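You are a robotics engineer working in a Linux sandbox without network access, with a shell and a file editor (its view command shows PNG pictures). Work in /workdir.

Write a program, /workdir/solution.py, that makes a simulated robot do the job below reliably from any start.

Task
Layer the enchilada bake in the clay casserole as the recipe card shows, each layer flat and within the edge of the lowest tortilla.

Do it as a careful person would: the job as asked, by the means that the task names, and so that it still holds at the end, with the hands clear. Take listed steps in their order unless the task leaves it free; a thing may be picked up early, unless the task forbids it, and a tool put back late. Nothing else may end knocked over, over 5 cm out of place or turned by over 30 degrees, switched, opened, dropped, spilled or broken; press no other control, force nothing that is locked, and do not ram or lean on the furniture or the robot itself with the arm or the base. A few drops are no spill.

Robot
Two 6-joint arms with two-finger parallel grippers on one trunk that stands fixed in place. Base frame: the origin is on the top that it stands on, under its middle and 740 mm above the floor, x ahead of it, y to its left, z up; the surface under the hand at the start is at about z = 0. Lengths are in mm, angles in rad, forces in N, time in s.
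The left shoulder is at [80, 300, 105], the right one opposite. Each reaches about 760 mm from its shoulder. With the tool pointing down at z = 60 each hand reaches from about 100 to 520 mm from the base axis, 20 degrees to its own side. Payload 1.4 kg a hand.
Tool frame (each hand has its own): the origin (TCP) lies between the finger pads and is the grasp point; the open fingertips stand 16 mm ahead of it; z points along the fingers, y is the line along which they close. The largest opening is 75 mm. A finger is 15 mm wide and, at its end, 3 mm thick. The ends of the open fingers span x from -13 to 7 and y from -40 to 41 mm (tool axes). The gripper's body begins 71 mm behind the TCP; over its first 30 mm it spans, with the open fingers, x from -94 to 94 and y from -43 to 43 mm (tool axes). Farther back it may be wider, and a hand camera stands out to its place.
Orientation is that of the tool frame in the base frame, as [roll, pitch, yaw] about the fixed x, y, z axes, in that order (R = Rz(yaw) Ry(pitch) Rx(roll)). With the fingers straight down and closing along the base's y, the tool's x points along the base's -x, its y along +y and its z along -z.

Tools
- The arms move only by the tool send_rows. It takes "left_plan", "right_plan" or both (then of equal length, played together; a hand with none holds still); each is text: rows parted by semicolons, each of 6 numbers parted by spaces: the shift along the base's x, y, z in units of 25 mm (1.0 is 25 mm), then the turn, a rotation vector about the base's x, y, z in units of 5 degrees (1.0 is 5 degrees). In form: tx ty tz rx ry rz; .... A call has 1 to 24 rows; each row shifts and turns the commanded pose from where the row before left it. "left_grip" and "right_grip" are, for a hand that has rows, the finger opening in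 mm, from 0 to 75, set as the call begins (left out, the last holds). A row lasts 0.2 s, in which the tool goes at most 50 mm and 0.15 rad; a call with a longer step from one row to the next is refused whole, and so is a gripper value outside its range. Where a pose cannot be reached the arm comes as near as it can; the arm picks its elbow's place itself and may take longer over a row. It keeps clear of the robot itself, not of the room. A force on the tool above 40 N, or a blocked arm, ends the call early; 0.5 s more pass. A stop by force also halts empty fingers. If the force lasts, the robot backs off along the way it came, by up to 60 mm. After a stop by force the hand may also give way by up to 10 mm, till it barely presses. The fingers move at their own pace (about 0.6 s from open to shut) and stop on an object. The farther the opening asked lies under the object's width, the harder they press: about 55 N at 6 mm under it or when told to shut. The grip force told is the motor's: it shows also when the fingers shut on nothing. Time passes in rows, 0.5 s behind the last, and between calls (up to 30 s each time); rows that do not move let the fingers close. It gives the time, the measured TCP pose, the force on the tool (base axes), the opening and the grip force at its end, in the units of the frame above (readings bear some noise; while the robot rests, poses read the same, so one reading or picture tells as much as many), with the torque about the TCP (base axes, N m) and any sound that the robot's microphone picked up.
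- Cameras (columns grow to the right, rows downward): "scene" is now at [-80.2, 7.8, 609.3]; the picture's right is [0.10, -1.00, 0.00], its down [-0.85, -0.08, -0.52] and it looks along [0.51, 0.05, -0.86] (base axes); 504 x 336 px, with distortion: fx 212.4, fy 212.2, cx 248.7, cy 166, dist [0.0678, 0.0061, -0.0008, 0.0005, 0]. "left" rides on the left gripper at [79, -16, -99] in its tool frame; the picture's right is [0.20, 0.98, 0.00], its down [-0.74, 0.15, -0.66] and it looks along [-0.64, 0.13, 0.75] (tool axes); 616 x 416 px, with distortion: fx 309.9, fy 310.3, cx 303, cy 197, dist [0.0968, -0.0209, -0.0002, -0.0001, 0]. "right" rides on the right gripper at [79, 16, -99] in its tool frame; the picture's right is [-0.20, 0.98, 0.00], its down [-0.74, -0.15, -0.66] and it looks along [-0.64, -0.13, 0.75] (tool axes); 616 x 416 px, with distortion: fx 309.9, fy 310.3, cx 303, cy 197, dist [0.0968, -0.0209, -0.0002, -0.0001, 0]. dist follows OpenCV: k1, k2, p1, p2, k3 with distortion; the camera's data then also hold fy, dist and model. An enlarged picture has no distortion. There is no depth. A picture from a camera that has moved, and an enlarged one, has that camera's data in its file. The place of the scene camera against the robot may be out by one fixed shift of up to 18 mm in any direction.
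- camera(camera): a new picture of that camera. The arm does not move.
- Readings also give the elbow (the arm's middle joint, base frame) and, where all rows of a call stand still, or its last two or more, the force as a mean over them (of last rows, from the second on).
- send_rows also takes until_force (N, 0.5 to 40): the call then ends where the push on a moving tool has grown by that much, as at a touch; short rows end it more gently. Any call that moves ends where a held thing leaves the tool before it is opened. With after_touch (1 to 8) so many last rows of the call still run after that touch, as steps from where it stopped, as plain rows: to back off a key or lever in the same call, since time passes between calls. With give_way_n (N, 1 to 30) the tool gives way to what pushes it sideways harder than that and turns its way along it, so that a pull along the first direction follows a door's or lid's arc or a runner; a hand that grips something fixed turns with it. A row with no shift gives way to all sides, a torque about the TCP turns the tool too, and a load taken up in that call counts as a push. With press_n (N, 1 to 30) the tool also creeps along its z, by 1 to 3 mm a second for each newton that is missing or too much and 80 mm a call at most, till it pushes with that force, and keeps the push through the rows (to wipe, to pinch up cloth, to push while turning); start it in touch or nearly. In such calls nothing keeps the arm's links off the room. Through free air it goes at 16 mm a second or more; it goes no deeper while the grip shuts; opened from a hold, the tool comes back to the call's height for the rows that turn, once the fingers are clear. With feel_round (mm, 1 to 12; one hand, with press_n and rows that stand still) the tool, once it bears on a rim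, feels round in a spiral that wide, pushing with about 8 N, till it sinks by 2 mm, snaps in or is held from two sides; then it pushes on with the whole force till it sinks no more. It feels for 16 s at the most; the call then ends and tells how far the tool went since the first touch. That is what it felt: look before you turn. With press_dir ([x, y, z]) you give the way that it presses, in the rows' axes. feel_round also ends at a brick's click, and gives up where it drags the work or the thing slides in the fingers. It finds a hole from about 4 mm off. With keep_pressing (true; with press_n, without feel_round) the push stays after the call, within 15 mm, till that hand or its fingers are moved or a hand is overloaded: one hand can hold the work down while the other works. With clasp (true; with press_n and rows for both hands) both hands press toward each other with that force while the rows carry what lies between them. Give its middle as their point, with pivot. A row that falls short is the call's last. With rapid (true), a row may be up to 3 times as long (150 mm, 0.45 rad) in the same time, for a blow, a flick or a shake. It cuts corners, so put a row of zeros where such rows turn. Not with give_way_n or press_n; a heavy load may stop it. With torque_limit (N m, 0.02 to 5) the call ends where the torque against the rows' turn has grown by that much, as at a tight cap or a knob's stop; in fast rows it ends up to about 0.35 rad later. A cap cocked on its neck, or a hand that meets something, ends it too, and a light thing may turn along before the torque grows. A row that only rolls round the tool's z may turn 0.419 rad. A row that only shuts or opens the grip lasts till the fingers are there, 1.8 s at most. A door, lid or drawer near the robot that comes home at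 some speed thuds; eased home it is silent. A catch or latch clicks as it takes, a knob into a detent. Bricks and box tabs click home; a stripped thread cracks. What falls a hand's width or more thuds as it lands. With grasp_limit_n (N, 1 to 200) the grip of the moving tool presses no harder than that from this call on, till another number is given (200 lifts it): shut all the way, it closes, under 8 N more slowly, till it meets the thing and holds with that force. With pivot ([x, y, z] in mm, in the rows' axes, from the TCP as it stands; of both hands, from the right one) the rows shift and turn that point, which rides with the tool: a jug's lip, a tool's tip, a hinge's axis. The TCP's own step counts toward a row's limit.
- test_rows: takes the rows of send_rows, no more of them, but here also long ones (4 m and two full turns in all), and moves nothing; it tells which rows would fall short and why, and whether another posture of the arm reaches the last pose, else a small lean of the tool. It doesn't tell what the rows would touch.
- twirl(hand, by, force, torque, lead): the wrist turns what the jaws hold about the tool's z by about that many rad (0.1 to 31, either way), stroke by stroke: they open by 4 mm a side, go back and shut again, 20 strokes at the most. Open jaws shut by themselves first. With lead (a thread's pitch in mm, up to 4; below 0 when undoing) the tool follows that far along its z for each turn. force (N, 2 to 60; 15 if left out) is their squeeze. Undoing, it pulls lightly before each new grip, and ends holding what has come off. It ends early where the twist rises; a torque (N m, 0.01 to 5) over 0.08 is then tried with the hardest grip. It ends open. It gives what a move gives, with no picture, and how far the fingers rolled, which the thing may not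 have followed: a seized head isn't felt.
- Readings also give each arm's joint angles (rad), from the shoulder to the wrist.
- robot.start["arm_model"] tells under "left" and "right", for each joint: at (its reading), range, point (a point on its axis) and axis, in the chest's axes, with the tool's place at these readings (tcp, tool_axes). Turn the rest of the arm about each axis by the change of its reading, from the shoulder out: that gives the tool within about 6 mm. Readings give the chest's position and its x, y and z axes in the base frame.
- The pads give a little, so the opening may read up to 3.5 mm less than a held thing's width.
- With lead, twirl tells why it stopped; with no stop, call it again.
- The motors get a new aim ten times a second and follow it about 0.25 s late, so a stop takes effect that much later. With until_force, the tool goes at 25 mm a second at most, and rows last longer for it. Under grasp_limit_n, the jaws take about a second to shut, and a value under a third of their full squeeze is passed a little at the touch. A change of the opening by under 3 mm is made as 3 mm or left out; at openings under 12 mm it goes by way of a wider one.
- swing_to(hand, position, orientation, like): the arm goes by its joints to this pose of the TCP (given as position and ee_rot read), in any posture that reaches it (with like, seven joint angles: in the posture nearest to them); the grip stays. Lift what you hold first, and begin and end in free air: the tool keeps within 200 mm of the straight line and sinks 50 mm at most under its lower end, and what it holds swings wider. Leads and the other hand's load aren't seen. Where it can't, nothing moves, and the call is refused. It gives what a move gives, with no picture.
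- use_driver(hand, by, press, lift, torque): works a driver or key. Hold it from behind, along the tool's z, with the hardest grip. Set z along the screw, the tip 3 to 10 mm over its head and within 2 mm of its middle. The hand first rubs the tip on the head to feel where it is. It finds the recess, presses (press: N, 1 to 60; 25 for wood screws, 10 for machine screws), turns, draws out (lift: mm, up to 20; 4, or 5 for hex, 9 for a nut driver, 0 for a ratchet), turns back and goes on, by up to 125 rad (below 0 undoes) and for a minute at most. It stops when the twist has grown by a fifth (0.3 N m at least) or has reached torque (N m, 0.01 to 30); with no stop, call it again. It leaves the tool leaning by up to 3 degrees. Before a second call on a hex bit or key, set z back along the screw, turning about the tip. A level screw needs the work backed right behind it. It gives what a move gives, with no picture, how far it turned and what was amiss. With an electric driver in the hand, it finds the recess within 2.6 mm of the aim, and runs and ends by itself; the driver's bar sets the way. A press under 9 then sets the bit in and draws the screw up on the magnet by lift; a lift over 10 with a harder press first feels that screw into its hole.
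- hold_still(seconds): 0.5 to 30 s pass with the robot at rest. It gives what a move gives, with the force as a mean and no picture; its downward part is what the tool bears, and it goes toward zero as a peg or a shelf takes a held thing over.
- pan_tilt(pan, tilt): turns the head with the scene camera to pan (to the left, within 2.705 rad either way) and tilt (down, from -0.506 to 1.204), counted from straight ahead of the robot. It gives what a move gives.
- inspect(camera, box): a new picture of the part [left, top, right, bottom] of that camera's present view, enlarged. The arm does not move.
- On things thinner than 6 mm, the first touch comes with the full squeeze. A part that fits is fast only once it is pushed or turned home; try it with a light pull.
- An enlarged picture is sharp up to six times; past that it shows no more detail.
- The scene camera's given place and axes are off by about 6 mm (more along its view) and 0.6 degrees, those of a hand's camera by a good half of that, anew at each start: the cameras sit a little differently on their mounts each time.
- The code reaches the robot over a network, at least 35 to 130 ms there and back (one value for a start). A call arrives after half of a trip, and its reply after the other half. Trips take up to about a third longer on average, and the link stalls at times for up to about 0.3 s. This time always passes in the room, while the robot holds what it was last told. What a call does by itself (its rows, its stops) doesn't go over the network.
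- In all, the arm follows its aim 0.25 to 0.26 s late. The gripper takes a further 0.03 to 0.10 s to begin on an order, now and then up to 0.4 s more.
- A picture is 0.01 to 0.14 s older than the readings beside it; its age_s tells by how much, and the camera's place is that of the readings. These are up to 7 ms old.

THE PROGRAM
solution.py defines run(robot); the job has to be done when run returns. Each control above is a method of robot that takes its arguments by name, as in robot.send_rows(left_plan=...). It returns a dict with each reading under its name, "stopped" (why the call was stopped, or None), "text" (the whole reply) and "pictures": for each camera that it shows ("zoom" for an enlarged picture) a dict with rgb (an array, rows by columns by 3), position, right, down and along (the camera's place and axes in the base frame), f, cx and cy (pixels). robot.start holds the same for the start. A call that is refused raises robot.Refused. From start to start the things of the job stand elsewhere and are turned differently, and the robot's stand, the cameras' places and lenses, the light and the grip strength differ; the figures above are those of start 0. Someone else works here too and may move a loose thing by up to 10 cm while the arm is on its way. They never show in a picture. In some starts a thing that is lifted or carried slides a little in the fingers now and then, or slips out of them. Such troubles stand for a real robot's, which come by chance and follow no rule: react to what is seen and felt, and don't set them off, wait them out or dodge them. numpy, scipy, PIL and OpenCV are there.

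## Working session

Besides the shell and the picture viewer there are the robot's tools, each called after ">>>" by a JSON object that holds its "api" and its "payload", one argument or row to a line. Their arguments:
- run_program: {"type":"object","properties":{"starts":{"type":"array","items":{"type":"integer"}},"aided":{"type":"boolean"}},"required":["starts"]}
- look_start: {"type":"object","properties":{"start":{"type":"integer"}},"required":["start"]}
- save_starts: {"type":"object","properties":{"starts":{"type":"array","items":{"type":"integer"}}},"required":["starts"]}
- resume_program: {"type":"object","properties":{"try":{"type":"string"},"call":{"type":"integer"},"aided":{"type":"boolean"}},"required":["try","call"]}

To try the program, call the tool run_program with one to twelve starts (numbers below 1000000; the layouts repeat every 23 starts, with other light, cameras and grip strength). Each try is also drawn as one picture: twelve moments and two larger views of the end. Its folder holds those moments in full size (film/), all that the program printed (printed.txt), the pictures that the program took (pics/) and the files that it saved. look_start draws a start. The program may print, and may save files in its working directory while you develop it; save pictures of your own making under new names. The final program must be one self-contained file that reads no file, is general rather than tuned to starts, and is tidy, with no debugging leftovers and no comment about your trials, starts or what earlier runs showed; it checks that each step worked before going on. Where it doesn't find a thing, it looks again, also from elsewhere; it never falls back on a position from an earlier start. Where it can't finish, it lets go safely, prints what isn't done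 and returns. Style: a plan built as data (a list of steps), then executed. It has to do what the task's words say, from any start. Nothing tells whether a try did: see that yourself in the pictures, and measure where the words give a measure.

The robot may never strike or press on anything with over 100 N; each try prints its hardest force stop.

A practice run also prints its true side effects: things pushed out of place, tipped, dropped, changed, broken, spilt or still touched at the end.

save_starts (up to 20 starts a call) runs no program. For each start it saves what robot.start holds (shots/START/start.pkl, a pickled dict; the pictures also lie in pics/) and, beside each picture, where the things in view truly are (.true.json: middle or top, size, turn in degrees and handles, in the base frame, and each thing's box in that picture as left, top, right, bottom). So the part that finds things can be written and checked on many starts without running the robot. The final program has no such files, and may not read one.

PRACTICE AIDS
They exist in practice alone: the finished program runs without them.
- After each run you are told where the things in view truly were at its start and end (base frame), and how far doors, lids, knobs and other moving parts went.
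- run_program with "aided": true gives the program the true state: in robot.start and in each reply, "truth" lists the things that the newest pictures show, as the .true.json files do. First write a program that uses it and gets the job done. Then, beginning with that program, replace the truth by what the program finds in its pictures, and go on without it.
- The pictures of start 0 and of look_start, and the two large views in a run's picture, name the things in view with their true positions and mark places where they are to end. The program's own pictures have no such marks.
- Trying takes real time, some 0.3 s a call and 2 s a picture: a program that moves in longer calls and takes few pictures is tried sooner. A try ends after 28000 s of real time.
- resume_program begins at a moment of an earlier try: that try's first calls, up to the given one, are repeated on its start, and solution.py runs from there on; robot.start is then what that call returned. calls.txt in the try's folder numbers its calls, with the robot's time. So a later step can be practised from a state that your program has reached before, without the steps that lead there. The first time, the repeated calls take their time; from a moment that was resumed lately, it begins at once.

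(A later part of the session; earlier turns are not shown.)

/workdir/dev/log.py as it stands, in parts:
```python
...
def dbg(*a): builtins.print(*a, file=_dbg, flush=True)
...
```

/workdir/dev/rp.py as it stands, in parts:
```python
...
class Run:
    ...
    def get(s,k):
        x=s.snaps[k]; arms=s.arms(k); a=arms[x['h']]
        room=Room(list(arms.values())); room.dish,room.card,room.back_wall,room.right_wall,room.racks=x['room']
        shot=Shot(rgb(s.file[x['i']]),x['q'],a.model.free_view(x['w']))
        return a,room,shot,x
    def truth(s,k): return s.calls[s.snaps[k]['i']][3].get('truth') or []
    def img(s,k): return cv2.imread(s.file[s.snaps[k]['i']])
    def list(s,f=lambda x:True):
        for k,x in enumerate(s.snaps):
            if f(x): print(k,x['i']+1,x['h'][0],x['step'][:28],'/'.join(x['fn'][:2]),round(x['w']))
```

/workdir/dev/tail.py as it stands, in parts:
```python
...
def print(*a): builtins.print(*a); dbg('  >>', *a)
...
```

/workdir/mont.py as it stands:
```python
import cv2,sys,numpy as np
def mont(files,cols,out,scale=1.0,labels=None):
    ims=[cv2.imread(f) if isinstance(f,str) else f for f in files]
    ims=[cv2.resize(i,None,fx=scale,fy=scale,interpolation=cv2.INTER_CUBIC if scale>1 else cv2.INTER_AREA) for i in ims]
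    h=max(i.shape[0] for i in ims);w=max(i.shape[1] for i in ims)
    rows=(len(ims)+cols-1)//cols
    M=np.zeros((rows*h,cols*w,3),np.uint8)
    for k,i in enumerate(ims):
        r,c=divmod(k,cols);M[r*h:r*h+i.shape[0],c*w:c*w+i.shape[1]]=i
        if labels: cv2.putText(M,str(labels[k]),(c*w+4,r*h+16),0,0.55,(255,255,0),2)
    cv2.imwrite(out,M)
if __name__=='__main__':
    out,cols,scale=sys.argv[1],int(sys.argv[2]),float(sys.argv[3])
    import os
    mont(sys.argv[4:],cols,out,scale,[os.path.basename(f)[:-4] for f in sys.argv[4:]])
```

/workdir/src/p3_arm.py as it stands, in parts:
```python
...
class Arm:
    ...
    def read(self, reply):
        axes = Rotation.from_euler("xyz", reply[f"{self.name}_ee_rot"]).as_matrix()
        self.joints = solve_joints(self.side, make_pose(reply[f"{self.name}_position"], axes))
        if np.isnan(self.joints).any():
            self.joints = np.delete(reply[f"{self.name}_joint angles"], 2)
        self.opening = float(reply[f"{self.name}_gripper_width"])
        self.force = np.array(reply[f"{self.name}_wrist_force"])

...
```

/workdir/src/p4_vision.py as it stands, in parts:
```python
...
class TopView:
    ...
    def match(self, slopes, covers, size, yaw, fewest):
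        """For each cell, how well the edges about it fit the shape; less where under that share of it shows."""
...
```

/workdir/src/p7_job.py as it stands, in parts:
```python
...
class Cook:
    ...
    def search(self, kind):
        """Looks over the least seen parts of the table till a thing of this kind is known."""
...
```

```bash
cd /workdir; cat dev/rp.py dev/tail.py dev/log.py; ls runs/017_start2 | head -20; ls runs | tail -30; df -h /workdir | tail -1
```

```text
"""Replay helper: Run(name) gives snaps with shots and models."""
import pickle, glob, os, sys, json, numpy as np, cv2
os.environ['OMP_NUM_THREADS']='1'
sys.path.insert(0,'/workdir')
exec(''.join(open(f).read() for f in sorted(glob.glob('/workdir/src/p*.py'))))
from mont import mont
np.set_printoptions(precision=1, suppress=True, linewidth=170)
KINDS={k.name:k for k in (DISH,*SHEETS,*TOPPINGS)}
def rgb(f): return cv2.imread(f)[...,::-1].copy()
class Run:
    def __init__(s,name):
        s.dir=f'/workdir/runs/{name}'; s.name=name
        s.st,s.calls=pickle.load(open(s.dir+'/log.pkl','rb')); s.snaps=pickle.load(open(s.dir+'/snaps.pkl','rb'))
        files=[f for f in sorted(glob.glob(s.dir+'/pics/*.png'),key=lambda f:int(os.path.basename(f).split('_')[0])) if not os.path.basename(f).startswith('000')]
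        cams=[i for i,c in enumerate(s.calls) if c[3].get('pictures')]
        s.file=dict(zip(cams,files))
        for c in s.st['pictures']: s.st['pictures'][c]['rgb']=rgb(f'{s.dir}/pics/000_{c}.png')
        class R: start=s.st
        s.R=R
    def arms(s,k,before=False):
        """both arms as at snap k (state right after the look, before any fitting)"""
        arms={n:Arm(s.R,n) for n in SIDES}
        for n,a in arms.items():
            sn=[x for x in s.snaps[:k+1] if x['h']==n]
            if not sn: continue
            x=sn[-1]; m=a.model
            m.state=x['state'].copy(); m.covariance=x['cov'].astype(float); m.last=x['q']
            m.covariance=(m.covariance+m.covariance.T)/2+np.diag(np.diag(m.covariance))*1e-5
            m.landmarks=[Landmark(KINDS[nm],ix.copy(),y,su,Lie(**li[0]) if li and li[0] else Lie()) for nm,ix,y,su,*li in x['marks']]
            a.joints=a.aim=x['q']; a.opening=x['w']
        return arms
    def get(s,k):
        x=s.snaps[k]; arms=s.arms(k); a=arms[x['h']]
        room=Room(list(arms.values())); room.dish,room.card,room.back_wall,room.right_wall,room.racks=x['room']
        shot=Shot(rgb(s.file[x['i']]),x['q'],a.model.free_view(x['w']))
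        return a,room,shot,x
    def truth(s,k): return s.calls[s.snaps[k]['i']][3].get('truth') or []
    def img(s,k): return cv2.imread(s.file[s.snaps[k]['i']])
    def list(s,f=lambda x:True):
        for k,x in enumerate(s.snaps):
            if f(x): print(k,x['i']+1,x['h'][0],x['step'][:28],'/'.join(x['fn'][:2]),round(x['w']))
import inspect as _inspect, traceback
_run = run
def print(*a): builtins.print(*a); dbg('  >>', *a)
def _r(v, n=0): return str(np.round(np.asarray(v, float), n).astype(int if n == 0 else float).tolist()).replace(' ', '')
def _truth(robot, kind, near):
    L = [t for t in robot.truth or [] if kind.name[:4] in t['name'] or (kind is DISH and 'cass' in t['name'])]
    return min(L, key=lambda t: norm((np.array(t['centre']) - near) * [1, 1, 3]), default=None)
def _err(robot, m, l):
    t = _truth(robot, l.kind, m.centre(l))
    return l.kind.name[:2] + (_r((m.centre(l) - t['centre'] - 5 * UP)[:3 if l.kind in TOPPINGS else 2]) if t else '?')
def _hook(owner, name, after):
    old = getattr(owner, name) if owner else globals()[name]
    def new(*a, **k):
        r = old(*a, **k); after(r, *a, **k); return r
    setattr(owner, name, new) if owner else globals().__setitem__(name, new)
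def _hooks(robot):
    S = robot.S = dict(cook=None, all=list(robot.truth or []))
    _hook(Cook, '__init__', lambda r, c, rb: S.update(cook=c))
    def looked(shot, arm, *a, **k):
        c, m = S['cook'], arm.model
        fn = [f.function for f in _inspect.stack(0) if hasattr(Cook, f.function)]
        S['all'] += [t for t in robot.truth or [] if not any(o['name'] == t['name'] and norm(np.array(o['centre']) - t['centre']) < 8 for o in S['all'])]
        robot.snaps.append(dict(i=len(robot.calls) - 1, fn=fn, h=arm.name, q=shot.joints, w=arm.opening, state=m.state.copy(), cov=m.covariance.astype(np.float32),
                                marks=[(l.kind.name, l.index, l.yaw, l.support, l.lie and vars(l.lie)) for l in m.landmarks], height=c.height, off=c.off_centre, step=robot.tag,
                                held=c.held and c.held.kind.name, room=(c.room.dish, c.room.card, c.room.back_wall, c.room.right_wall, list(c.room.racks))))
    _hook(Arm, 'look', looked)
    old = Cook.attempt
    def attempt(c, step):
        robot.tag = step.words; dbg('==', step.words, 't', round(robot.time), 'cpu', round(time.process_time())); return old(c, step)
    Cook.attempt = attempt
    def surveyed(r, c):
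        keep, robot.truth = robot.truth, S['all']
        dbg('  ', *[a.name[0] + ': ' + ' '.join(_err(robot, a.model, l) for l in a.model.landmarks) for a in c.arms], 'card', _r(place_of(c.room.card)[:2]), 'walls', c.room.right_wall, c.room.back_wall)
        robot.truth = keep
    _hook(Cook, 'survey', surveyed)
    _hook(None, 'find_card', lambda r, *a: dbg('   card', round(r[1], 2)))
    _hook(None, 'find_wall', lambda r, *a: dbg('   wall', round(r[1], 2)))
    _hook(None, 'find_slats', lambda r, m, sh, l, ab: dbg('   slats', _r(np.degrees(r[0])), 'gap', r[1], 'racks', [t['yaw'] for t in S['all'] if 'rack' in t['name']][:2], _err(robot, m, l)))
    def hold(h): return 'hd %s p %s r %s off %s w %s' % (*(_r(np.degrees(v)) for v in (h.heading, h.pitch, h.roll)), _r(h.offset, 1), _r(h.opening))
    _hook(None, 'choose_edge', lambda h, arm, room, l, sl, st: dbg('   edge', arm.name, _r(arm.model.centre(l)), hold(h), 'spare', _r(room_in_rack(arm.model, l, sl, h), 1)))
    _hook(None, 'choose_pinch', lambda h, arm, room, l: dbg('   pinch', arm.name, _r(arm.model.centre(l)), _err(robot, arm.model, l), 'tilt', _r(np.degrees(leans(l.lie, h.heading))), 'turn', _r(np.degrees(h.heading - l.yaw) % 180), hold(h),
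          'clear', _r(room.pose_clearance(arm, h.pose(arm.model.centre(l))[None], 60, True))))
    def gripped(r, arm, w, **k):
        dbg('   grip', _r(w), '->', arm.opening, 'tip', _r(arm.tip, 1), 'hd', _r(np.degrees(bearing(arm.pose[:3, 2]))), 'p', _r(np.degrees(np.arcsin(-arm.pose[2, 2]))), 'F', _r(arm.force), robot.calls[-1][3].get(arm.name + '_gripper_force'))
    _hook(Arm, 'grip', gripped)
    def note(what):
        def after(r, *a, **k):
            h = r[0] if isinstance(r, tuple) else r
            robot.notes.append((what, len(robot.calls), robot.tag, a[0].name, dict(vars(h)), [x for x in a if isinstance(x, np.ndarray)], len(a)))
        return after
    for name in ('choose_trailing', 'choose_setting', 'choose_edge', 'choose_pinch'): _hook(None, name, note(name))
    _hook(Cook, 'take_sheet', lambda r, c, k: dbg('   held', _r(c.held.hold.offset, 1), 'tip', _r(c.held.arm.tip), c.held.arm.opening))
    _hook(Cook, 'take_topping', lambda r, c, k: dbg('   held', _r(c.held.hold.offset, 1), c.held.arm.opening))
    def result(r, c, kind):
        d = _truth(robot, DISH, c.room.dish)
        if not d: return
        d = np.array(d['centre'], float)
        L = [t for t in robot.truth if kind.name[:4] in t['name'] and norm((t['centre'] - d)[:2]) < 110]
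        dbg('   RESULT', 'dish', _r((c.busy.model.centre(c.busy.model.known(DISH)[0]) - d)[:2]), 'off', _r(c.off_centre[:2], 1), 'h', c.height,
            *[_r(t['centre'] - at_height(d, 0)) + (' top %s open %s' % (t.get('top_z'), t.get('lies_open')) if kind in SHEETS else ' tilt %s' % t.get('tilt')) for t in L])
    _hook(Cook, 'check_sheet', result); _hook(Cook, 'check_toppings', result)
def run(robot):
    robot = Spy(robot); robot.snaps = []; robot.notes = []; _hooks(robot)
    try: _run(robot)
    except Exception: dbg(traceback.format_exc())
    dbg('end', robot.time, 'calls', len(robot.calls), 'pics', len(robot.snaps), 'cpu', round(time.process_time())); robot.save(); pickle.dump(robot.snaps, open('snaps.pkl', 'wb')); pickle.dump(robot.notes, open('notes.pkl', 'wb'))


import pickle, builtins, time
np.set_printoptions(precision=1, suppress=True, linewidth=170)
_dbg = open('dbg.txt', 'w')
def dbg(*a): builtins.print(*a, file=_dbg, flush=True)
LIMIT = 1000
class Spy:
    def __init__(s, robot):
        s.robot, s.start, s.Refused, s.calls, s.time = robot, robot.start, robot.Refused, [], 0
        s.truth = robot.start.get('truth'); s.tag = ''
    def __getattr__(s, name):
        def call(**kw):
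            if s.time > LIMIT: raise TimeoutError('dev limit')
            r = getattr(s.robot, name)(**kw)
            s.calls.append((name, kw, s.tag, {k: ({c: {a: b for a, b in p.items() if a != 'rgb'} for c, p in v.items()} if k == 'pictures' else v) for k, v in r.items()}))
            s.time = r.get('time', s.time)
            if r.get('pictures') and r.get('truth'): s.truth = r['truth']
            w = [l for l in r['text'].split('\n') if 'short' in l or 'reach' in l or 'leant' in l or 'sound' in l or 'heard' in l]
            if r['stopped'] or w: dbg('   !!', len(s.calls), r['stopped'], w)
            return r
        return call
    def zoom(s, p, size=260):
        c = s.start['pictures']['scene']; v = np.array(p) - c['position']; d = v @ c['along']
        x, y = v @ c['right'] / d, v @ c['down'] / d; k = 1 + c['dist'][0] * (x * x + y * y)
        u, w = c['cx'] + c['f'] * x * k, c['cy'] + c['f'] * y * k; hw = c['f'] * size / d / 2
        H, W = c['rgb'].shape[:2]
        b = [int(max(0, u - hw)), int(max(0, w - hw * 2 / 3)), int(min(W - 1, u + hw)), int(min(H - 1, w + hw * 2 / 3))]
        if b[2] > b[0] + 10 and b[3] > b[1] + 10: s.inspect(camera='scene', box=b)
    def true(s, name, near):
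        L = [t for t in s.truth or [] if name in t['name']]
        return min(L, key=lambda t: norm(np.array(t['centre']) - near)) if L else None
    def save(s):
        st = {k: ({c: {a: b for a, b in p.items() if a != 'rgb'} for c, p in v.items()} if k == 'pictures' else v) for k, v in s.start.items()}
        pickle.dump((st, s.calls), open('log.pkl', 'wb'))
calls.txt
dbg.txt
film
film.png
log.pkl
notes.pkl
pics
printed.txt
snaps.pkl
solution.py
011_start7
012_start12
013_start0
013_start1
013_start10
013_start12
013_start15
013_start17
013_start2
013_start3
013_start6
013_start7
013_start8
013_start9
014_start0
015_start0
015_start5
016_start0
017_start1
017_start11
017_start14
017_start15
017_start17
017_start2
017_start21
017_start3
017_start4
017_start7
017_start8
017_start9
/dev/vda        252G  3.0G   79G   4% /
```

```bash
cd /workdir; for s in 2 21 7; do echo "##### $s"; grep -v "card 0\|wall 0" runs/017_start$s/dbg.txt | cut -c1-200 | awk '/onion/ {f=1} f' | head -60; done
```

```text
##### 2
== layer 6, onion slice 1 of 3 t 491 cpu 50
   pinch right [479,-426,10] on[2,1,0] tilt [0,0] turn 126 hd 270 p 48 r 0 off [1.0,-4.5,-4.1] w 57 clear [21]
   grip 0 -> 0.0 tip [474.6,-428.9,4.7] hd -90 p 48 F [1,0,2] 0.5
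  >> layer 6, onion slice 1 of 3: the fingers missed the onion slice
   grip 14 -> 13.9 tip [474.7,-428.8,4.6] hd -90 p 48 F [2,0,3] 0.0
   pinch right [475,-122,18] on[-2,1,0] tilt [0,0] turn 178 hd 10 p 72 r 0 off [0.3,0.0,-5.8] w 40 clear [58]
   grip 0 -> 21.8 tip [475.3,-122.1,10.5] hd 10 p 72 F [-2,-1,1] 3.1
   held [-0.1,0.0,-7.1] 21.8
   grip 34 -> 33.7 tip [282.9,94.3,37.2] hd 60 p 72 F [1,1,1] 0.1
== layer 6, onion slice 2 of 3 t 549 cpu 56
   pinch right [569,-407,10] on[0,1,0] tilt [0,0] turn 178 hd 310 p 46 r 0 off [3.7,0.0,-4.0] w 40 clear [18]
   grip 0 -> 20.8 tip [573.6,-409.3,6.4] hd -49 p 46 F [2,1,0] 8.8
   held [5.1,0.0,-3.5] 20.8
   grip 33 -> 32.7 tip [287.4,153.6,40.3] hd 42 p 47 F [0,0,2] 0.1
== layer 6, onion slice 3 of 3 t 586 cpu 58
  >> layer 6, onion slice 3 of 3: there is no room to take the onion slice
   grip 14 -> 13.9 tip [475.5,-406.6,60.1] hd -56 p 81 F [-3,1,0] 0.1
  >> layer 6, onion slice 3 of 3: there is no room to take the onion slice
   grip 14 -> 13.9 tip [475.5,-407.7,60.2] hd -56 p 81 F [0,0,0] 0.1
  >> layer 6, onion slice 3 of 3: there is no room to take the onion slice
   grip 14 -> 13.9 tip [475.0,-409.1,61.6] hd -57 p 81 F [-1,1,1] 0.1
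  >> layer 6, onion slice 3 of 3: there is no room to take the onion slice
   grip 14 -> 13.9 tip [455.5,-409.9,56.7] hd -59 p 81 F [-2,0,-1] 0.0
  >> layer 6, onion slice 3 of 3: the left camera can't get a view
  >> layer 6, onion slice 3 of 3: there is no room to take the onion slice
   grip 14 -> 13.9 tip [454.9,-408.4,57.1] hd -56 p 81 F [6,0,2] 0.1
  >> Not done: layer 6, onion slice 3 of 3; check layer 6; layer 7, tortilla 1 of 1; check layer 7; layer 8, cheese slice 1 of 1; check layer 8; layer 9, jalapeno ring 1 of 3; layer 9, jalapeno ring 2
end 647.9 calls 385 pics 89 cpu 76
##### 21
== layer 6, onion slice 1 of 3 t 479 cpu 59
   pinch right [434,-41,10] on[-5,-2,0] tilt [0,0] turn 2 hd 50 p 72 r 0 off [0.3,0.0,-6.1] w 40 clear [71]
   grip 0 -> 21.8 tip [432.0,-40.0,1.5] hd 51 p 72 F [0,0,2] 3.8
   held [-0.3,0.0,-8.3] 21.8
   grip 34 -> 33.6 tip [269.0,88.2,32.7] hd 61 p 72 F [0,1,2] 0.1
== layer 6, onion slice 2 of 3 t 507 cpu 62
   pinch right [536,-423,10] on[1,0,0] tilt [0,0] turn 71 hd 275 p 46 r 0 off [4.2,3.0,-4.1] w 60 clear [20]
   grip 0 -> 0.0 tip [539.1,-427.9,3.6] hd -85 p 46 F [-1,1,2] 6.5
  >> layer 6, onion slice 2 of 3: the fingers missed the onion slice
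   grip 14 -> 14.1 tip [539.1,-428.0,3.6] hd -85 p 46 F [-1,1,1] 0.3
   pinch left [472,41,10] on[-2,-2,0] tilt [0,0] turn 0 hd 300 p 72 r 0 off [-0.2,0.2,-6.3] w 40 clear [36]
   grip 0 -> 20.8 tip [471.5,41.5,3.4] hd -59 p 72 F [-3,2,1] 7.8
   held [-0.0,0.2,-6.5] 20.8
   grip 33 -> 32.6 tip [275.1,147.0,35.5] hd -44 p 72 F [-1,-1,2] 0.1
== layer 6, onion slice 3 of 3 t 570 cpu 67
   pinch right [533,-445,10] on[1,3,0] tilt [0,0] turn 42 hd 270 p 44 r 0 off [-3.0,4.8,-3.9] w 54 clear [15]
   grip 0 -> 23.7 tip [539.2,-441.7,5.8] hd -90 p 44 F [-2,1,0] 3.3
   held [-3.9,4.8,-4.3] 0.0
  >> layer 6, onion slice 3 of 3: the onion slice has slipped from the fingers
   grip 14 -> 14.1 tip [298.9,92.4,91.3] hd 61 p 44 F [0,1,-1] 0.1
  >> layer 6, onion slice 3 of 3: there is no room to take the onion slice
   grip 14 -> 14.1 tip [507.8,-401.2,56.2] hd -58 p 82 F [2,0,0] 0.0
  >> layer 6, onion slice 3 of 3: there is no room to take the onion slice
   grip 14 -> 14.1 tip [509.6,-400.7,54.0] hd -57 p 81 F [5,-1,0] 0.0
  >> layer 6, onion slice 3 of 3: there is no room to take the onion slice
   grip 14 -> 14.1 tip [508.5,-400.9,53.8] hd -56 p 81 F [4,-1,0] 0.0
  >> layer 6, onion slice 3 of 3: the left camera can't get a view
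  >> layer 6, onion slice 3 of 3: there is no room to take the onion slice
   grip 14 -> 14.1 tip [508.5,-400.5,53.7] hd -55 p 81 F [6,0,0] 0.1
  >> Not done: layer 6, onion slice 3 of 3; check layer 6; layer 7, tortilla 1 of 1; check layer 7; layer 8, cheese slice 1 of 1; check layer 8; layer 9, jalapeno ring 1 of 3; layer 9, jalapeno ring 2
end 663.5 calls 396 pics 92 cpu 83
##### 7
== layer 6, onion slice 1 of 3 t 405 cpu 46
   pinch left [466,116,10] on[-1,-1,0] tilt [0,0] turn 93 hd 345 p 72 r 0 off [-3.7,0.8,-6.3] w 62 clear [45]
   grip 0 -> 42.0 tip [461.7,117.1,1.5] hd -15 p 72 F [-2,2,1] 7.3
   held [-3.6,0.8,-8.3] 42.0
   grip 54 -> 54.0 tip [304.5,137.3,31.9] hd -24 p 73 F [0,-2,2] 0.0
== layer 6, onion slice 2 of 3 t 442 cpu 50
   pinch right [553,-164,17] on[-1,0,-1] tilt [0,0] turn 2 hd 350 p 72 r 0 off [0.3,0.0,-5.7] w 40 clear [39]
   grip 0 -> 20.9 tip [553.6,-165.2,12.5] hd -10 p 72 F [-5,-2,0] 8.5
   held [0.5,0.0,-4.8] 20.9
   grip 33 -> 32.8 tip [261.7,102.7,35.4] hd 66 p 72 F [-2,-4,0] 0.0
== layer 6, onion slice 3 of 3 t 472 cpu 53
   pinch right [692,-260,10] on[-3,-1,0] tilt [0,0] turn 108 hd 0 p 46 r 0 off [4.7,-2.8,-3.8] w 60 clear [21]
   grip 0 -> 0.0 tip [695.8,-261.0,1.8] hd 0 p 47 F [-6,0,0] 44.7
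  >> layer 6, onion slice 3 of 3: the fingers missed the onion slice
   grip 14 -> 14.0 tip [695.7,-261.0,1.8] hd 0 p 47 F [-6,-1,0] 0.1
  >> layer 6, onion slice 3 of 3: there is no room to take the onion slice
   grip 14 -> 14.0 tip [712.4,-277.0,81.7] hd 4 p 45 F [-3,0,2] 0.1
  >> layer 6, onion slice 3 of 3: there is no room to take the onion slice
   grip 14 -> 14.0 tip [697.2,-261.2,133.4] hd 4 p 45 F [1,-1,-2] 0.2
  >> layer 6, onion slice 3 of 3: there is no room to take the onion slice
   grip 14 -> 14.0 tip [695.6,-261.4,134.7] hd 5 p 45 F [4,0,1] 0.1
  >> layer 6, onion slice 3 of 3: the left camera can't get a view
  >> layer 6, onion slice 3 of 3: there is no room to take the onion slice
   grip 14 -> 14.0 tip [696.9,-263.2,135.5] hd 4 p 45 F [4,0,1] 0.1
  >> Not done: layer 6, onion slice 3 of 3; check layer 6; layer 7, tortilla 1 of 1; check layer 7; layer 8, cheese slice 1 of 1; check layer 8; layer 9, jalapeno ring 1 of 3; layer 9, jalapeno ring 2
end 531.4 calls 337 pics 80 cpu 65
```

```bash
cd /workdir; cat > dev/pin.py <<'E'
import re,glob,sys
rows=[]
for f in sorted(glob.glob('runs/%s*/dbg.txt'%sys.argv[1])):
    L=open(f).read().split('\n')
    for i,l in enumerate(L):
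        m=re.match(r'\s+pinch (\w+) (\S+) (\w\w)(\S+) tilt (\S+) turn (\d+) hd (\d+) p (\d+) r 0 off (\S+) w (\d+)',l)
        if not m: continue
        nx=L[i+1:i+5]; g=re.search(r'grip 0 -> (\S+) tip (\S+).* (\S+)$',nx[0])
        if not g: continue
        out='miss' if 'missed' in nx[1] else ('slip@lift' if nx[1].endswith(' 0.0') else 'SLIP' if 'slipped' in nx[2] or 'left the' in nx[2] or 'left the' in nx[1] else 'ok')
        rows.append((m[3],int(m[6]),f.split('/')[1][9:],m[2],m[4],m[5],'p'+m[8],'w'+m[10],g[1],'z'+g[2].split(',')[2][:-1],'F'+g[3],nx[1].split()[-1] if 'held' in nx[1] else '',out))
for r in sorted(rows,key=lambda r:(r[0],min(r[1],180-r[1]))):
    if r[-1]!='ok' or len(sys.argv)>2 and r[0] in sys.argv[2]: print(*r)
print(len(rows))
E
python dev/pin.py 017 onmu
```

```text
mu 3 17 [632,-191,10] [-1,-4,0] [0,0] p60 w53 0.0 z8.0 F1.5  miss
mu 5 11 [421,-54,10] [2,1,0] [0,0] p72 w53 30.5 z3.3 F3.3 30.5 ok
mu 175 17 [475,48,10] [-5,-3,0] [0,0] p72 w53 29.3 z3.6 F5.2 29.3 ok
mu 5 21 [638,-194,10] [-2,1,0] [0,0] p60 w53 29.4 z4.7 F5.5 29.4 ok
mu 11 3 [621,-588,10] [0,14,0] [0,0] p48 w54 29.3 z3.6 F4.9 29.3 ok
mu 168 4 [421,66,10] [1,-1,0] [0,0] p72 w54 30.3 z4.8 F5.1 29.9 ok
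mu 164 17 [651,-182,10] [1,-1,0] [0,0] p56 w54 0.0 z5.3 F0.3  miss
mu 16 7 [485,-231,18] [-1,-1,0] [0,0] p72 w54 29.5 z11.1 F4.7 29.5 ok
mu 16 9 [525,-139,18] [-1,-1,0] [0,0] p72 w54 32.0 z8.8 F12.2 29.6 ok
mu 17 2 [423,-320,18] [-1,0,0] [0,0] p72 w54 30.4 z13.4 F8.9 29.7 ok
mu 163 8 [420,-132,10] [-1,1,0] [0,0] p72 w54 31.4 z2.6 F12.6 30.0 ok
mu 162 17 [415,-96,17] [2,1,-1] [-29,0] p88 w54 31.7 z7.8 F10.6 29.5 ok
mu 19 14 [542,-262,18] [-1,-1,0] [0,0] p72 w54 31.3 z7.8 F10.7 31.4 ok
mu 19 14 [460,-73,10] [-1,0,0] [0,0] p72 w54 31.7 z2.3 F2.2 30.6 ok
mu 161 17 [616,-195,10] [0,-1,0] [0,0] p64 w54 0.0 z9.8 F36.1  miss
mu 159 17 [673,-169,10] [0,-2,0] [0,0] p52 w54 30.2 z6.0 F4.6 30.2 ok
mu 158 8 [587,-500,10] [-2,0,0] [0,0] p64 w54 29.7 z2.4 F5.8 29.7 ok
mu 44 8 [416,-193,15] [0,3,-2] [-23,4] p88 w52 30.0 z8.6 F3.1 30.0 ok
mu 122 8 [576,-498,10] [-3,1,0] [0,0] p68 w54 24.1 z7.8 F2.8 0.0 slip@lift
mu 114 15 [472,-119,15] [-2,-1,0] [-20,0] p88 w55 31.9 z3.4 F5.1 31.9 ok
mu 69 1 [527,-515,10] [0,2,0] [0,0] p46 w56 31.9 z3.8 F3.6 31.9 ok
mu 71 21 [400,-347,17] [1,0,1] [-18,2] p88 w56 33.6 z8.2 F3.5 33.3 ok
mu 108 15 [675,-297,10] [-3,1,0] [0,0] p56 w56 32.8 z2.6 F9.1 31.7 ok
mu 75 9 [697,-115,10] [-4,-2,0] [0,0] p42 w56 33.8 z6.3 F12.5 32.5 ok
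mu 80 3 [622,-549,10] [2,13,0] [0,0] p50 w56 33.6 z2.7 F3.5 33.6 ok
mu 80 9 [691,-118,9] [-3,-1,-1] [0,0] p44 w56 33.0 z3.3 F9.7 [] SLIP
mu 81 14 [340,-495,10] [0,1,0] [0,0] p64 w56 32.3 z3.6 F4.7 32.3 ok
mu 82 2 [463,76,10] [0,0,0] [0,0] p72 w56 33.7 z4.1 F3.0 33.7 ok
mu 82 7 [464,64,10] [-1,-1,0] [0,0] p72 w56 33.5 z2.1 F3.5 33.5 ok
mu 83 15 [477,159,10] [-1,-1,0] [0,0] p72 w56 34.6 z1.5 F8.1 32.6 ok
mu 83 21 [511,-324,18] [-1,1,0] [0,0] p72 w56 33.6 z12.3 F3.3 33.6 ok
mu 83 3 [611,-541,10] [0,16,0] [0,0] p52 w56 29.0 z1.1 F0.0 0.0 slip@lift
mu 83 3 [424,-736,10] [2,12,0] [0,0] p56 w56 31.7 z1.7 F5.6 31.7 ok
mu 91 1 [486,-78,10] [-4,1,0] [0,0] p72 w56 31.9 z2.6 F6.8 31.6 ok
mu 89 11 [637,-168,10] [2,-3,0] [0,0] p56 w56 33.9 z3.9 F2.8 33.9 ok
mu 89 11 [489,27,10] [-7,0,0] [0,0] p68 w56 32.5 z-0.2 F4.7 32.8 ok
mu 91 2 [682,-307,10] [0,1,0] [0,0] p48 w56 34.0 z4.3 F8.5 32.3 ok
mu 91 3 [487,-548,18] [0,12,0] [0,0] p72 w56 12.0 z11.2 F3.7  miss
mu 91 4 [404,-103,18] [2,0,0] [0,0] p72 w56 34.3 z11.1 F6.6 32.3 ok
mu 89 7 [408,-328,18] [-1,0,0] [0,0] p72 w56 32.1 z9.3 F4.9 32.1 ok
mu 90 1 [405,-266,18] [-1,-1,0] [0,0] p72 w56 31.9 z9.2 F8.1 31.4 ok
mu 90 4 [431,-193,18] [2,-1,0] [0,0] p72 w56 34.3 z10.7 F8.0 32.6 ok
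mu 90 9 [488,-309,18] [-3,-1,0] [0,0] p72 w56 33.3 z10.7 F4.3 33.3 ok
on 0 21 [472,41,10] [-2,-2,0] [0,0] p72 w40 20.8 z3.4 F7.8 20.8 ok
on 0 4 [614,-164,10] [2,2,0] [0,0] p56 w40 21.8 z5.6 F3.4 21.8 ok
on 179 1 [442,-200,17] [-2,0,-1] [0,0] p72 w40 21.3 z9.4 F7.7 21.3 ok
on 1 11 [440,-296,18] [1,2,0] [0,0] p72 w40 20.7 z14.2 F6.8 20.7 ok
on 1 3 [365,-574,18] [3,9,0] [0,0] p72 w40 20.9 z10.6 F8.7 21.4 ok
on 178 2 [475,-122,18] [-2,1,0] [0,0] p72 w40 21.8 z10.5 F3.1 21.8 ok
on 178 2 [569,-407,10] [0,1,0] [0,0] p46 w40 20.8 z6.4 F8.8 20.8 ok
on 2 21 [434,-41,10] [-5,-2,0] [0,0] p72 w40 21.8 z1.5 F3.8 21.8 ok
on 2 7 [553,-164,17] [-1,0,-1] [0,0] p72 w40 20.9 z12.5 F8.5 20.9 ok
on 2 8 [416,-417,17] [-1,2,-1] [0,0] p72 w40 21.6 z10.3 F3.8 21.6 ok
on 177 4 [546,-323,18] [2,0,0] [0,0] p72 w40 20.7 z11.3 F8.4 20.7 ok
on 4 14 [617,-373,10] [0,-1,0] [0,0] p60 w40 21.6 z5.2 F2.8 21.6 ok
on 176 14 [617,-206,10] [-3,-1,0] [0,0] p60 w40 21.6 z1.6 F3.1 21.6 ok
on 6 3 [306,-743,10] [2,9,0] [0,0] p56 w40 20.6 z4.6 F7.6 20.6 ok
on 165 15 [449,-382,14] [-1,2,0] [-14,3] p68 w42 21.8 z9.6 F6.3 21.8 ok
on 156 11 [572,-277,12] [0,1,-2] [-17,0] p56 w44 19.9 z6.1 F8.8 19.9 ok
on 149 8 [563,-304,15] [-2,0,-1] [-28,2] p76 w44 17.9 z12.0 F5.8 17.9 ok
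on 42 21 [533,-445,10] [1,3,0] [0,0] p44 w54 23.7 z5.8 F3.3 0.0 slip@lift
on 126 2 [479,-426,10] [2,1,0] [0,0] p48 w57 0.0 z4.7 F0.5  miss
on 115 9 [480,-399,10] [-1,1,0] [0,0] p72 w60 39.5 z2.3 F4.7 39.5 ok
on 70 14 [519,-483,10] [-1,2,0] [0,0] p72 w60 40.3 z1.0 F11.3 40.8 ok
on 71 21 [536,-423,10] [1,0,0] [0,0] p46 w60 0.0 z3.6 F6.5  miss
on 108 7 [692,-260,10] [-3,-1,0] [0,0] p46 w60 0.0 z1.8 F44.7  miss
on 107 9 [626,-290,10] [-3,-1,0] [0,0] p60 w60 39.8 z1.3 F18.5 40.8 ok
on 105 8 [633,-268,9] [-2,0,-1] [0,0] p64 w60 42.6 z0.7 F4.0 42.6 ok
on 82 1 [631,-251,10] [-3,2,0] [0,0] p60 w61 42.6 z4.5 F4.3 42.6 ok
on 98 11 [472,-398,9] [0,2,-1] [0,0] p72 w61 42.0 z2.0 F6.4 42.0 ok
on 98 15 [438,-330,18] [-1,0,0] [0,0] p72 w61 42.7 z10.9 F2.8 42.5 ok
on 98 17 [444,-316,18] [-1,0,0] [0,0] p72 w61 41.0 z12.3 F6.2 41.0 ok
on 87 1 [411,-401,18] [1,0,0] [0,0] p72 w62 42.0 z11.2 F7.8 42.0 ok
on 93 17 [537,-208,16] [1,-1,-2] [0,0] p72 w62 43.0 z8.8 F4.2 43.0 ok
on 93 7 [466,116,10] [-1,-1,0] [0,0] p72 w62 42.0 z1.5 F7.3 42.0 ok
on 91 15 [632,-231,9] [-1,3,-1] [0,0] p60 w62 42.1 z2.5 F6.8 42.1 ok
on 91 17 [398,-297,18] [-1,0,0] [0,0] p72 w62 41.4 z10.8 F10.9 41.9 ok
on 91 3 [460,-518,18] [4,10,0] [0,0] p72 w62 42.0 z11.4 F7.9 42.0 ok
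on 89 4 [400,-4,10] [1,-2,0] [0,0] p72 w62 42.2 z3.4 F6.5 42.2 ok
on 91 9 [470,43,10] [2,0,0] [0,0] p72 w62 42.4 z4.3 F6.8 42.4 ok
104
```

```bash
cd /workdir; grep -n "" runs/017_start17/dbg.txt | cut -c1-190 | sed -n 1,60p; cat > /tmp/a.py <<'E'
exec(open('dev/rp.py').read())
r=Run('017_start17'); r.list(lambda x:'mushroom' in x['step'])
E
python /tmp/a.py
```

```text
1:== look over the table t 0 cpu 0
2:   card 0.65
3:   wall 0.68
4:   wall 0.61
5:   l: to[4,1] to[7,1] ca[-1,1] to[4,-2] ch[-5,1] ch[-3,0] r: ch[-1,3] ch[3,2] ch[5,1] ca[10,-1] card [550,118] walls -470.0 737.0
6:== layer 1, tortilla 1 of 1 t 77 cpu 13
7:   slats 7 gap 3.6499999999999986 racks [-83.0] to[5,1]
8:   edge left [248,539,19] hd 5 p 57 r -90 off [-53.6,3.0,-3.4] w 26 spare 4.4
9:   grip 0 -> 1.6 tip [193.9,538.2,15.7] hd 37 p 52 F [0,0,4] 54.8
10:   held [-52.7,4.3,9.0] tip [233,540,152] 1.6
11:   grip 12 -> 11.5 tip [222.5,169.9,16.1] hd 11 p 65 F [1,-1,0] 0.1
12:== check layer 1 t 130 cpu 16
13:   RESULT dish [-1,1] off [-0.1,-1.7] h 9.0 [-1,-2,9] top 13.0 open 1.0
14:== layer 2, cheese slice 1 of 1 t 133 cpu 17
15:   slats 0 gap -14.25 racks [-83.0] ch[5,1]
16:   edge right [246,-109,19] hd 165 p 57 r 90 off [-41.2,-3.0,-3.4] w 26 spare 4.7
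17:   grip 0 -> 1.6 tip [283.3,-118.1,16.5] hd 133 p 52 F [3,-1,1] 55.6
18:   held [-38.4,-1.1,9.0] tip [247,-108,126] 1.6
19:   grip 12 -> 11.5 tip [244.5,96.3,18.1] hd 20 p 57 F [2,3,1] 0.2
20:== check layer 2 t 183 cpu 20
21:   RESULT dish [5,-1] off [-0.1,-1.7] h 11.0 [6,-4,10] top 13.0 open 1.0
22:== layer 3, mushroom slice 1 of 3 t 186 cpu 20
23:   card 0.71
24:   pinch right [616,-195,10] mu[0,-1,0] tilt [0,0] turn 161 hd 5 p 64 r 0 off [1.4,0.5,-5.3] w 54 clear [38]
25:   grip 0 -> 0.0 tip [622.9,-193.5,9.8] hd 5 p 63 F [-2,0,0] 36.1
26:  >> layer 3, mushroom slice 1 of 3: the fingers missed the mushroom slice
27:   grip 14 -> 14.0 tip [623.0,-193.5,9.7] hd 4 p 63 F [0,0,0] 0.0
28:   card 0.73
29:   pinch right [632,-191,10] mu[-1,-4,0] tilt [0,0] turn 3 hd 15 p 60 r 0 off [1.5,0.0,-5.1] w 53 clear [41]
30:   grip 0 -> 0.0 tip [633.2,-191.0,8.0] hd 15 p 60 F [-2,0,-2] 1.5
31:  >> layer 3, mushroom slice 1 of 3: the fingers missed the mushroom slice
32:   grip 14 -> 14.0 tip [634.0,-191.0,8.7] hd 15 p 60 F [2,2,0] 0.1
33:   card 0.73
34:   pinch right [651,-182,10] mu[1,-1,0] tilt [0,0] turn 164 hd 20 p 56 r 0 off [2.5,0.2,-4.8] w 54 clear [33]
35:   grip 0 -> 0.0 tip [651.0,-179.1,5.3] hd 21 p 56 F [-7,-2,-1] 0.3
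36:  >> layer 3, mushroom slice 1 of 3: the fingers missed the mushroom slice
37:   grip 14 -> 14.0 tip [651.2,-178.9,5.0] hd 21 p 56 F [-7,-2,0] 0.0
38:   card 0.72
39:   pinch right [673,-169,10] mu[0,-2,0] tilt [0,0] turn 159 hd 15 p 52 r 0 off [3.0,0.5,-4.6] w 54 clear [21]
40:   grip 0 -> 30.2 tip [679.4,-166.2,6.0] hd 15 p 51 F [-4,-2,0] 4.6
41:   held [7.1,0.5,-3.8] 30.2
42:   grip 42 -> 42.3 tip [252.0,162.5,24.9] hd 54 p 52 F [0,-1,1] 0.1
43:== layer 3, mushroom slice 2 of 3 t 350 cpu 44
44:   card 0.58
45:   pinch right [415,-96,17] mu[2,1,-1] tilt [-29,0] turn 162 hd 90 p 88 r 0 off [-4.6,0.5,-6.4] w 54 clear [74]
46:   grip 0 -> 31.7 tip [413.1,-99.7,7.8] hd 92 p 88 F [-1,-1,0] 10.6
47:   held [1.3,0.5,-7.3] 29.5
48:   grip 44 -> 43.6 tip [296.7,130.9,18.9] hd 66 p 59 F [0,-2,1] 0.2
49:== layer 3, mushroom slice 3 of 3 t 426 cpu 60
50:   card 0.74
51:   pinch left [475,48,10] mu[-5,-3,0] tilt [0,0] turn 175 hd 355 p 72 r 0 off [0.8,0.0,-6.3] w 53 clear [41]
52:   grip 0 -> 29.3 tip [477.2,46.9,3.6] hd -5 p 71 F [0,-1,1] 5.2
53:   held [3.5,0.0,-6.4] 29.3
54:   grip 41 -> 41.4 tip [247.9,100.3,21.3] hd -42 p 72 F [-1,0,0] 0.0
55:== check layer 3 t 486 cpu 69
56:   RESULT dish [-1,1] off [-0.1,-1.7] h 21.0 [33,3,16] tilt 0 [-13,-34,16] tilt 0 [-18,27,16] tilt 0
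57:== layer 4, tortilla 1 of 1 t 490 cpu 69
58:   slats 7 gap 0.8999999999999986 racks [-83.0, -89.0] to[-1,-1]
59:   edge left [401,472,19] hd 5 p 57 r -90 off [-54.2,0.0,-3.4] w 26 spare 4.6
60:   grip 0 -> 1.6 tip [348.7,467.1,14.6] hd 37 p 53 F [-3,-1,0] 54.7
32 126 r layer 3, mushroom slice 1 of view/search 0
33 129 r layer 3, mushroom slice 1 of view/search 0
34 132 r layer 3, mushroom slice 1 of view/take_topping 0
35 135 r layer 3, mushroom slice 1 of take_topping/add_topping 54
36 147 r layer 3, mushroom slice 1 of view/search 0
37 150 r layer 3, mushroom slice 1 of view/search 0
38 153 r layer 3, mushroom slice 1 of view/search 0
39 156 r layer 3, mushroom slice 1 of view/take_topping 0
40 159 r layer 3, mushroom slice 1 of take_topping/add_topping 53
41 171 r layer 3, mushroom slice 1 of view/search 0
42 175 r layer 3, mushroom slice 1 of view/search 0
43 178 r layer 3, mushroom slice 1 of view/take_topping 0
44 181 r layer 3, mushroom slice 1 of take_topping/add_topping 53
45 193 r layer 3, mushroom slice 1 of view/search 0
46 197 r layer 3, mushroom slice 1 of view/take_topping 0
47 200 r layer 3, mushroom slice 1 of take_topping/add_topping 54
48 210 r layer 3, mushroom slice 1 of set_topping/add_topping 30
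49 215 r layer 3, mushroom slice 1 of set_topping/add_topping 42
50 218 r layer 3, mushroom slice 2 of view/search 0
51 221 r layer 3, mushroom slice 2 of view/search 0
52 224 r layer 3, mushroom slice 2 of view/search 0
53 228 r layer 3, mushroom slice 2 of view/search 0
54 231 r layer 3, mushroom slice 2 of view/search 0
55 234 r layer 3, mushroom slice 2 of view/search 0
56 237 r layer 3, mushroom slice 2 of view/search 0
57 240 r layer 3, mushroom slice 2 of view/search 0
58 243 r layer 3, mushroom slice 2 of view/take_topping 0
59 247 r layer 3, mushroom slice 2 of take_topping/add_topping 54
60 254 r layer 3, mushroom slice 2 of set_topping/add_topping 30
61 259 r layer 3, mushroom slice 2 of set_topping/add_topping 44
62 263 r layer 3, mushroom slice 3 of view/search 0
63 266 r layer 3, mushroom slice 3 of view/search 0
64 269 r layer 3, mushroom slice 3 of view/search 0
65 272 r layer 3, mushroom slice 3 of view/search 0
66 276 l layer 3, mushroom slice 3 of view/take_topping 0
67 279 l layer 3, mushroom slice 3 of take_topping/add_topping 53
68 290 l layer 3, mushroom slice 3 of set_topping/add_topping 29
69 295 l layer 3, mushroom slice 3 of set_topping/add_topping 41
```

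```bash
cd /workdir; cat dev/mont.py 2>/dev/null || cat mont.py; cat > /tmp/a.py <<'E'
exec(open('dev/rp.py').read())
r=Run('017_start17')
cv2.imwrite('/tmp/m.png',np.vstack([np.hstack([r.img(k) for k in ks]) for ks in ((34,35),(40,44))]))
for i in range(134,144):
    c=r.calls[i]; print(i,c[0],{k:(v if 'plan' not in k else len(v.split(';'))) for k,v in c[1].items()},c[3].get('right_position'),c[3].get('right_wrist_force'),c[3].get('right_gripper_width'),c[3].get('right_joint angles'))
for k in (34,35,39,40,43,44,46,47): print(k,[(t['centre'],t.get('yaw'),t.get('tilt')) for t in r.truth(k) if 'mush' in t['name']])
E
python /tmp/a.py
```

```text
import cv2,sys,numpy as np
def mont(files,cols,out,scale=1.0,labels=None):
    ims=[cv2.imread(f) if isinstance(f,str) else f for f in files]
    ims=[cv2.resize(i,None,fx=scale,fy=scale,interpolation=cv2.INTER_CUBIC if scale>1 else cv2.INTER_AREA) for i in ims]
    h=max(i.shape[0] for i in ims);w=max(i.shape[1] for i in ims)
    rows=(len(ims)+cols-1)//cols
    M=np.zeros((rows*h,cols*w,3),np.uint8)
    for k,i in enumerate(ims):
        r,c=divmod(k,cols);M[r*h:r*h+i.shape[0],c*w:c*w+i.shape[1]]=i
        if labels: cv2.putText(M,str(labels[k]),(c*w+4,r*h+16),0,0.55,(255,255,0),2)
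    cv2.imwrite(out,M)
if __name__=='__main__':
    out,cols,scale=sys.argv[1],int(sys.argv[2]),float(sys.argv[3])
    import os
    mont(sys.argv[4:],cols,out,scale,[os.path.basename(f)[:-4] for f in sys.argv[4:]])
134 camera {'camera': 'right'} None None None None
135 send_rows {'right_plan': 3} [608.0, -191.5, 49.2] [-4.2, -0.9, 0.3] 54.0 [0.197, 0.876, 0.0, 0.916, 0.819, 1.6, 0.086]
136 send_rows {'right_plan': 2} [606.2, -191.6, 43.1] [-5.8, -0.3, 0.5] 54.0 [0.197, 0.881, 0.0, 0.927, 0.815, 1.597, 0.084]
137 send_rows {'right_plan': 2} [607.3, -191.6, 46.1] [-8.8, -1.0, -2.4] 54.0 [0.197, 0.892, 0.0, 0.894, 0.84, 1.597, 0.082]
138 send_rows {'right_plan': 3} [613.5, -190.2, 33.7] [-1.6, -0.2, 2.0] 54.0 [0.197, 0.909, 0.0, 0.916, 0.785, 1.599, 0.084]
139 send_rows {'right_plan': 2} [610.3, -190.7, 26.8] [-2.2, -1.3, 0.9] 54.0 [0.199, 0.911, 0.0, 0.937, 0.777, 1.604, 0.087]
140 send_rows {'right_plan': 2} [614.2, -190.6, 31.4] [-7.8, -1.7, -1.8] 54.0 [0.197, 0.916, 0.0, 0.915, 0.782, 1.604, 0.089]
141 send_rows {'right_plan': 2, 'grasp_limit_n': 4.5, 'right_grip': 0.0} [616.5, -190.4, 35.3] [-1.7, -0.1, 0.3] 0.0 [0.199, 0.911, 0.0, 0.911, 0.778, 1.607, 0.091]
142 send_rows {'right_plan': 2, 'right_grip': 14.0} [616.5, -190.4, 35.2] [0.2, -0.5, 0.4] 14.0 [0.199, 0.913, 0.0, 0.911, 0.778, 1.607, 0.091]
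143 send_rows {'right_plan': 6} [616.8, -189.8, 87.8] [-8.8, -2.6, -3.6] 14.0 [0.199, 0.948, 0.0, 0.635, 1.012, 1.607, 0.091]
34 [([413.0, -97.0, 13.0], -73.0, 25), ([480.0, 51.0, 5.0], -179.0, 0), ([616.0, -194.0, 5.0], -161.0, 0)]
35 [([413.0, -97.0, 13.0], -73.0, 25), ([480.0, 51.0, 5.0], -179.0, 0), ([616.0, -194.0, 5.0], -161.0, 0)]
39 [([413.0, -97.0, 13.0], -73.0, 25), ([480.0, 51.0, 5.0], -179.0, 0), ([633.0, -187.0, 5.0], -163.0, 0)]
40 [([413.0, -97.0, 13.0], -73.0, 25), ([480.0, 51.0, 5.0], -179.0, 0), ([633.0, -187.0, 5.0], -163.0, 0)]
43 [([413.0, -97.0, 13.0], -73.0, 25), ([480.0, 51.0, 5.0], -179.0, 0), ([650.0, -181.0, 5.0], -150.0, 0)]
44 [([413.0, -97.0, 13.0], -73.0, 25), ([480.0, 51.0, 5.0], -179.0, 0), ([650.0, -181.0, 5.0], -150.0, 0)]
46 [([413.0, -97.0, 13.0], -73.0, 25), ([480.0, 51.0, 5.0], -179.0, 0), ([673.0, -167.0, 5.0], -146.0, 0)]
47 [([413.0, -97.0, 13.0], -73.0, 25), ([480.0, 51.0, 5.0], -179.0, 0), ([673.0, -167.0, 5.0], -146.0, 0)]
```

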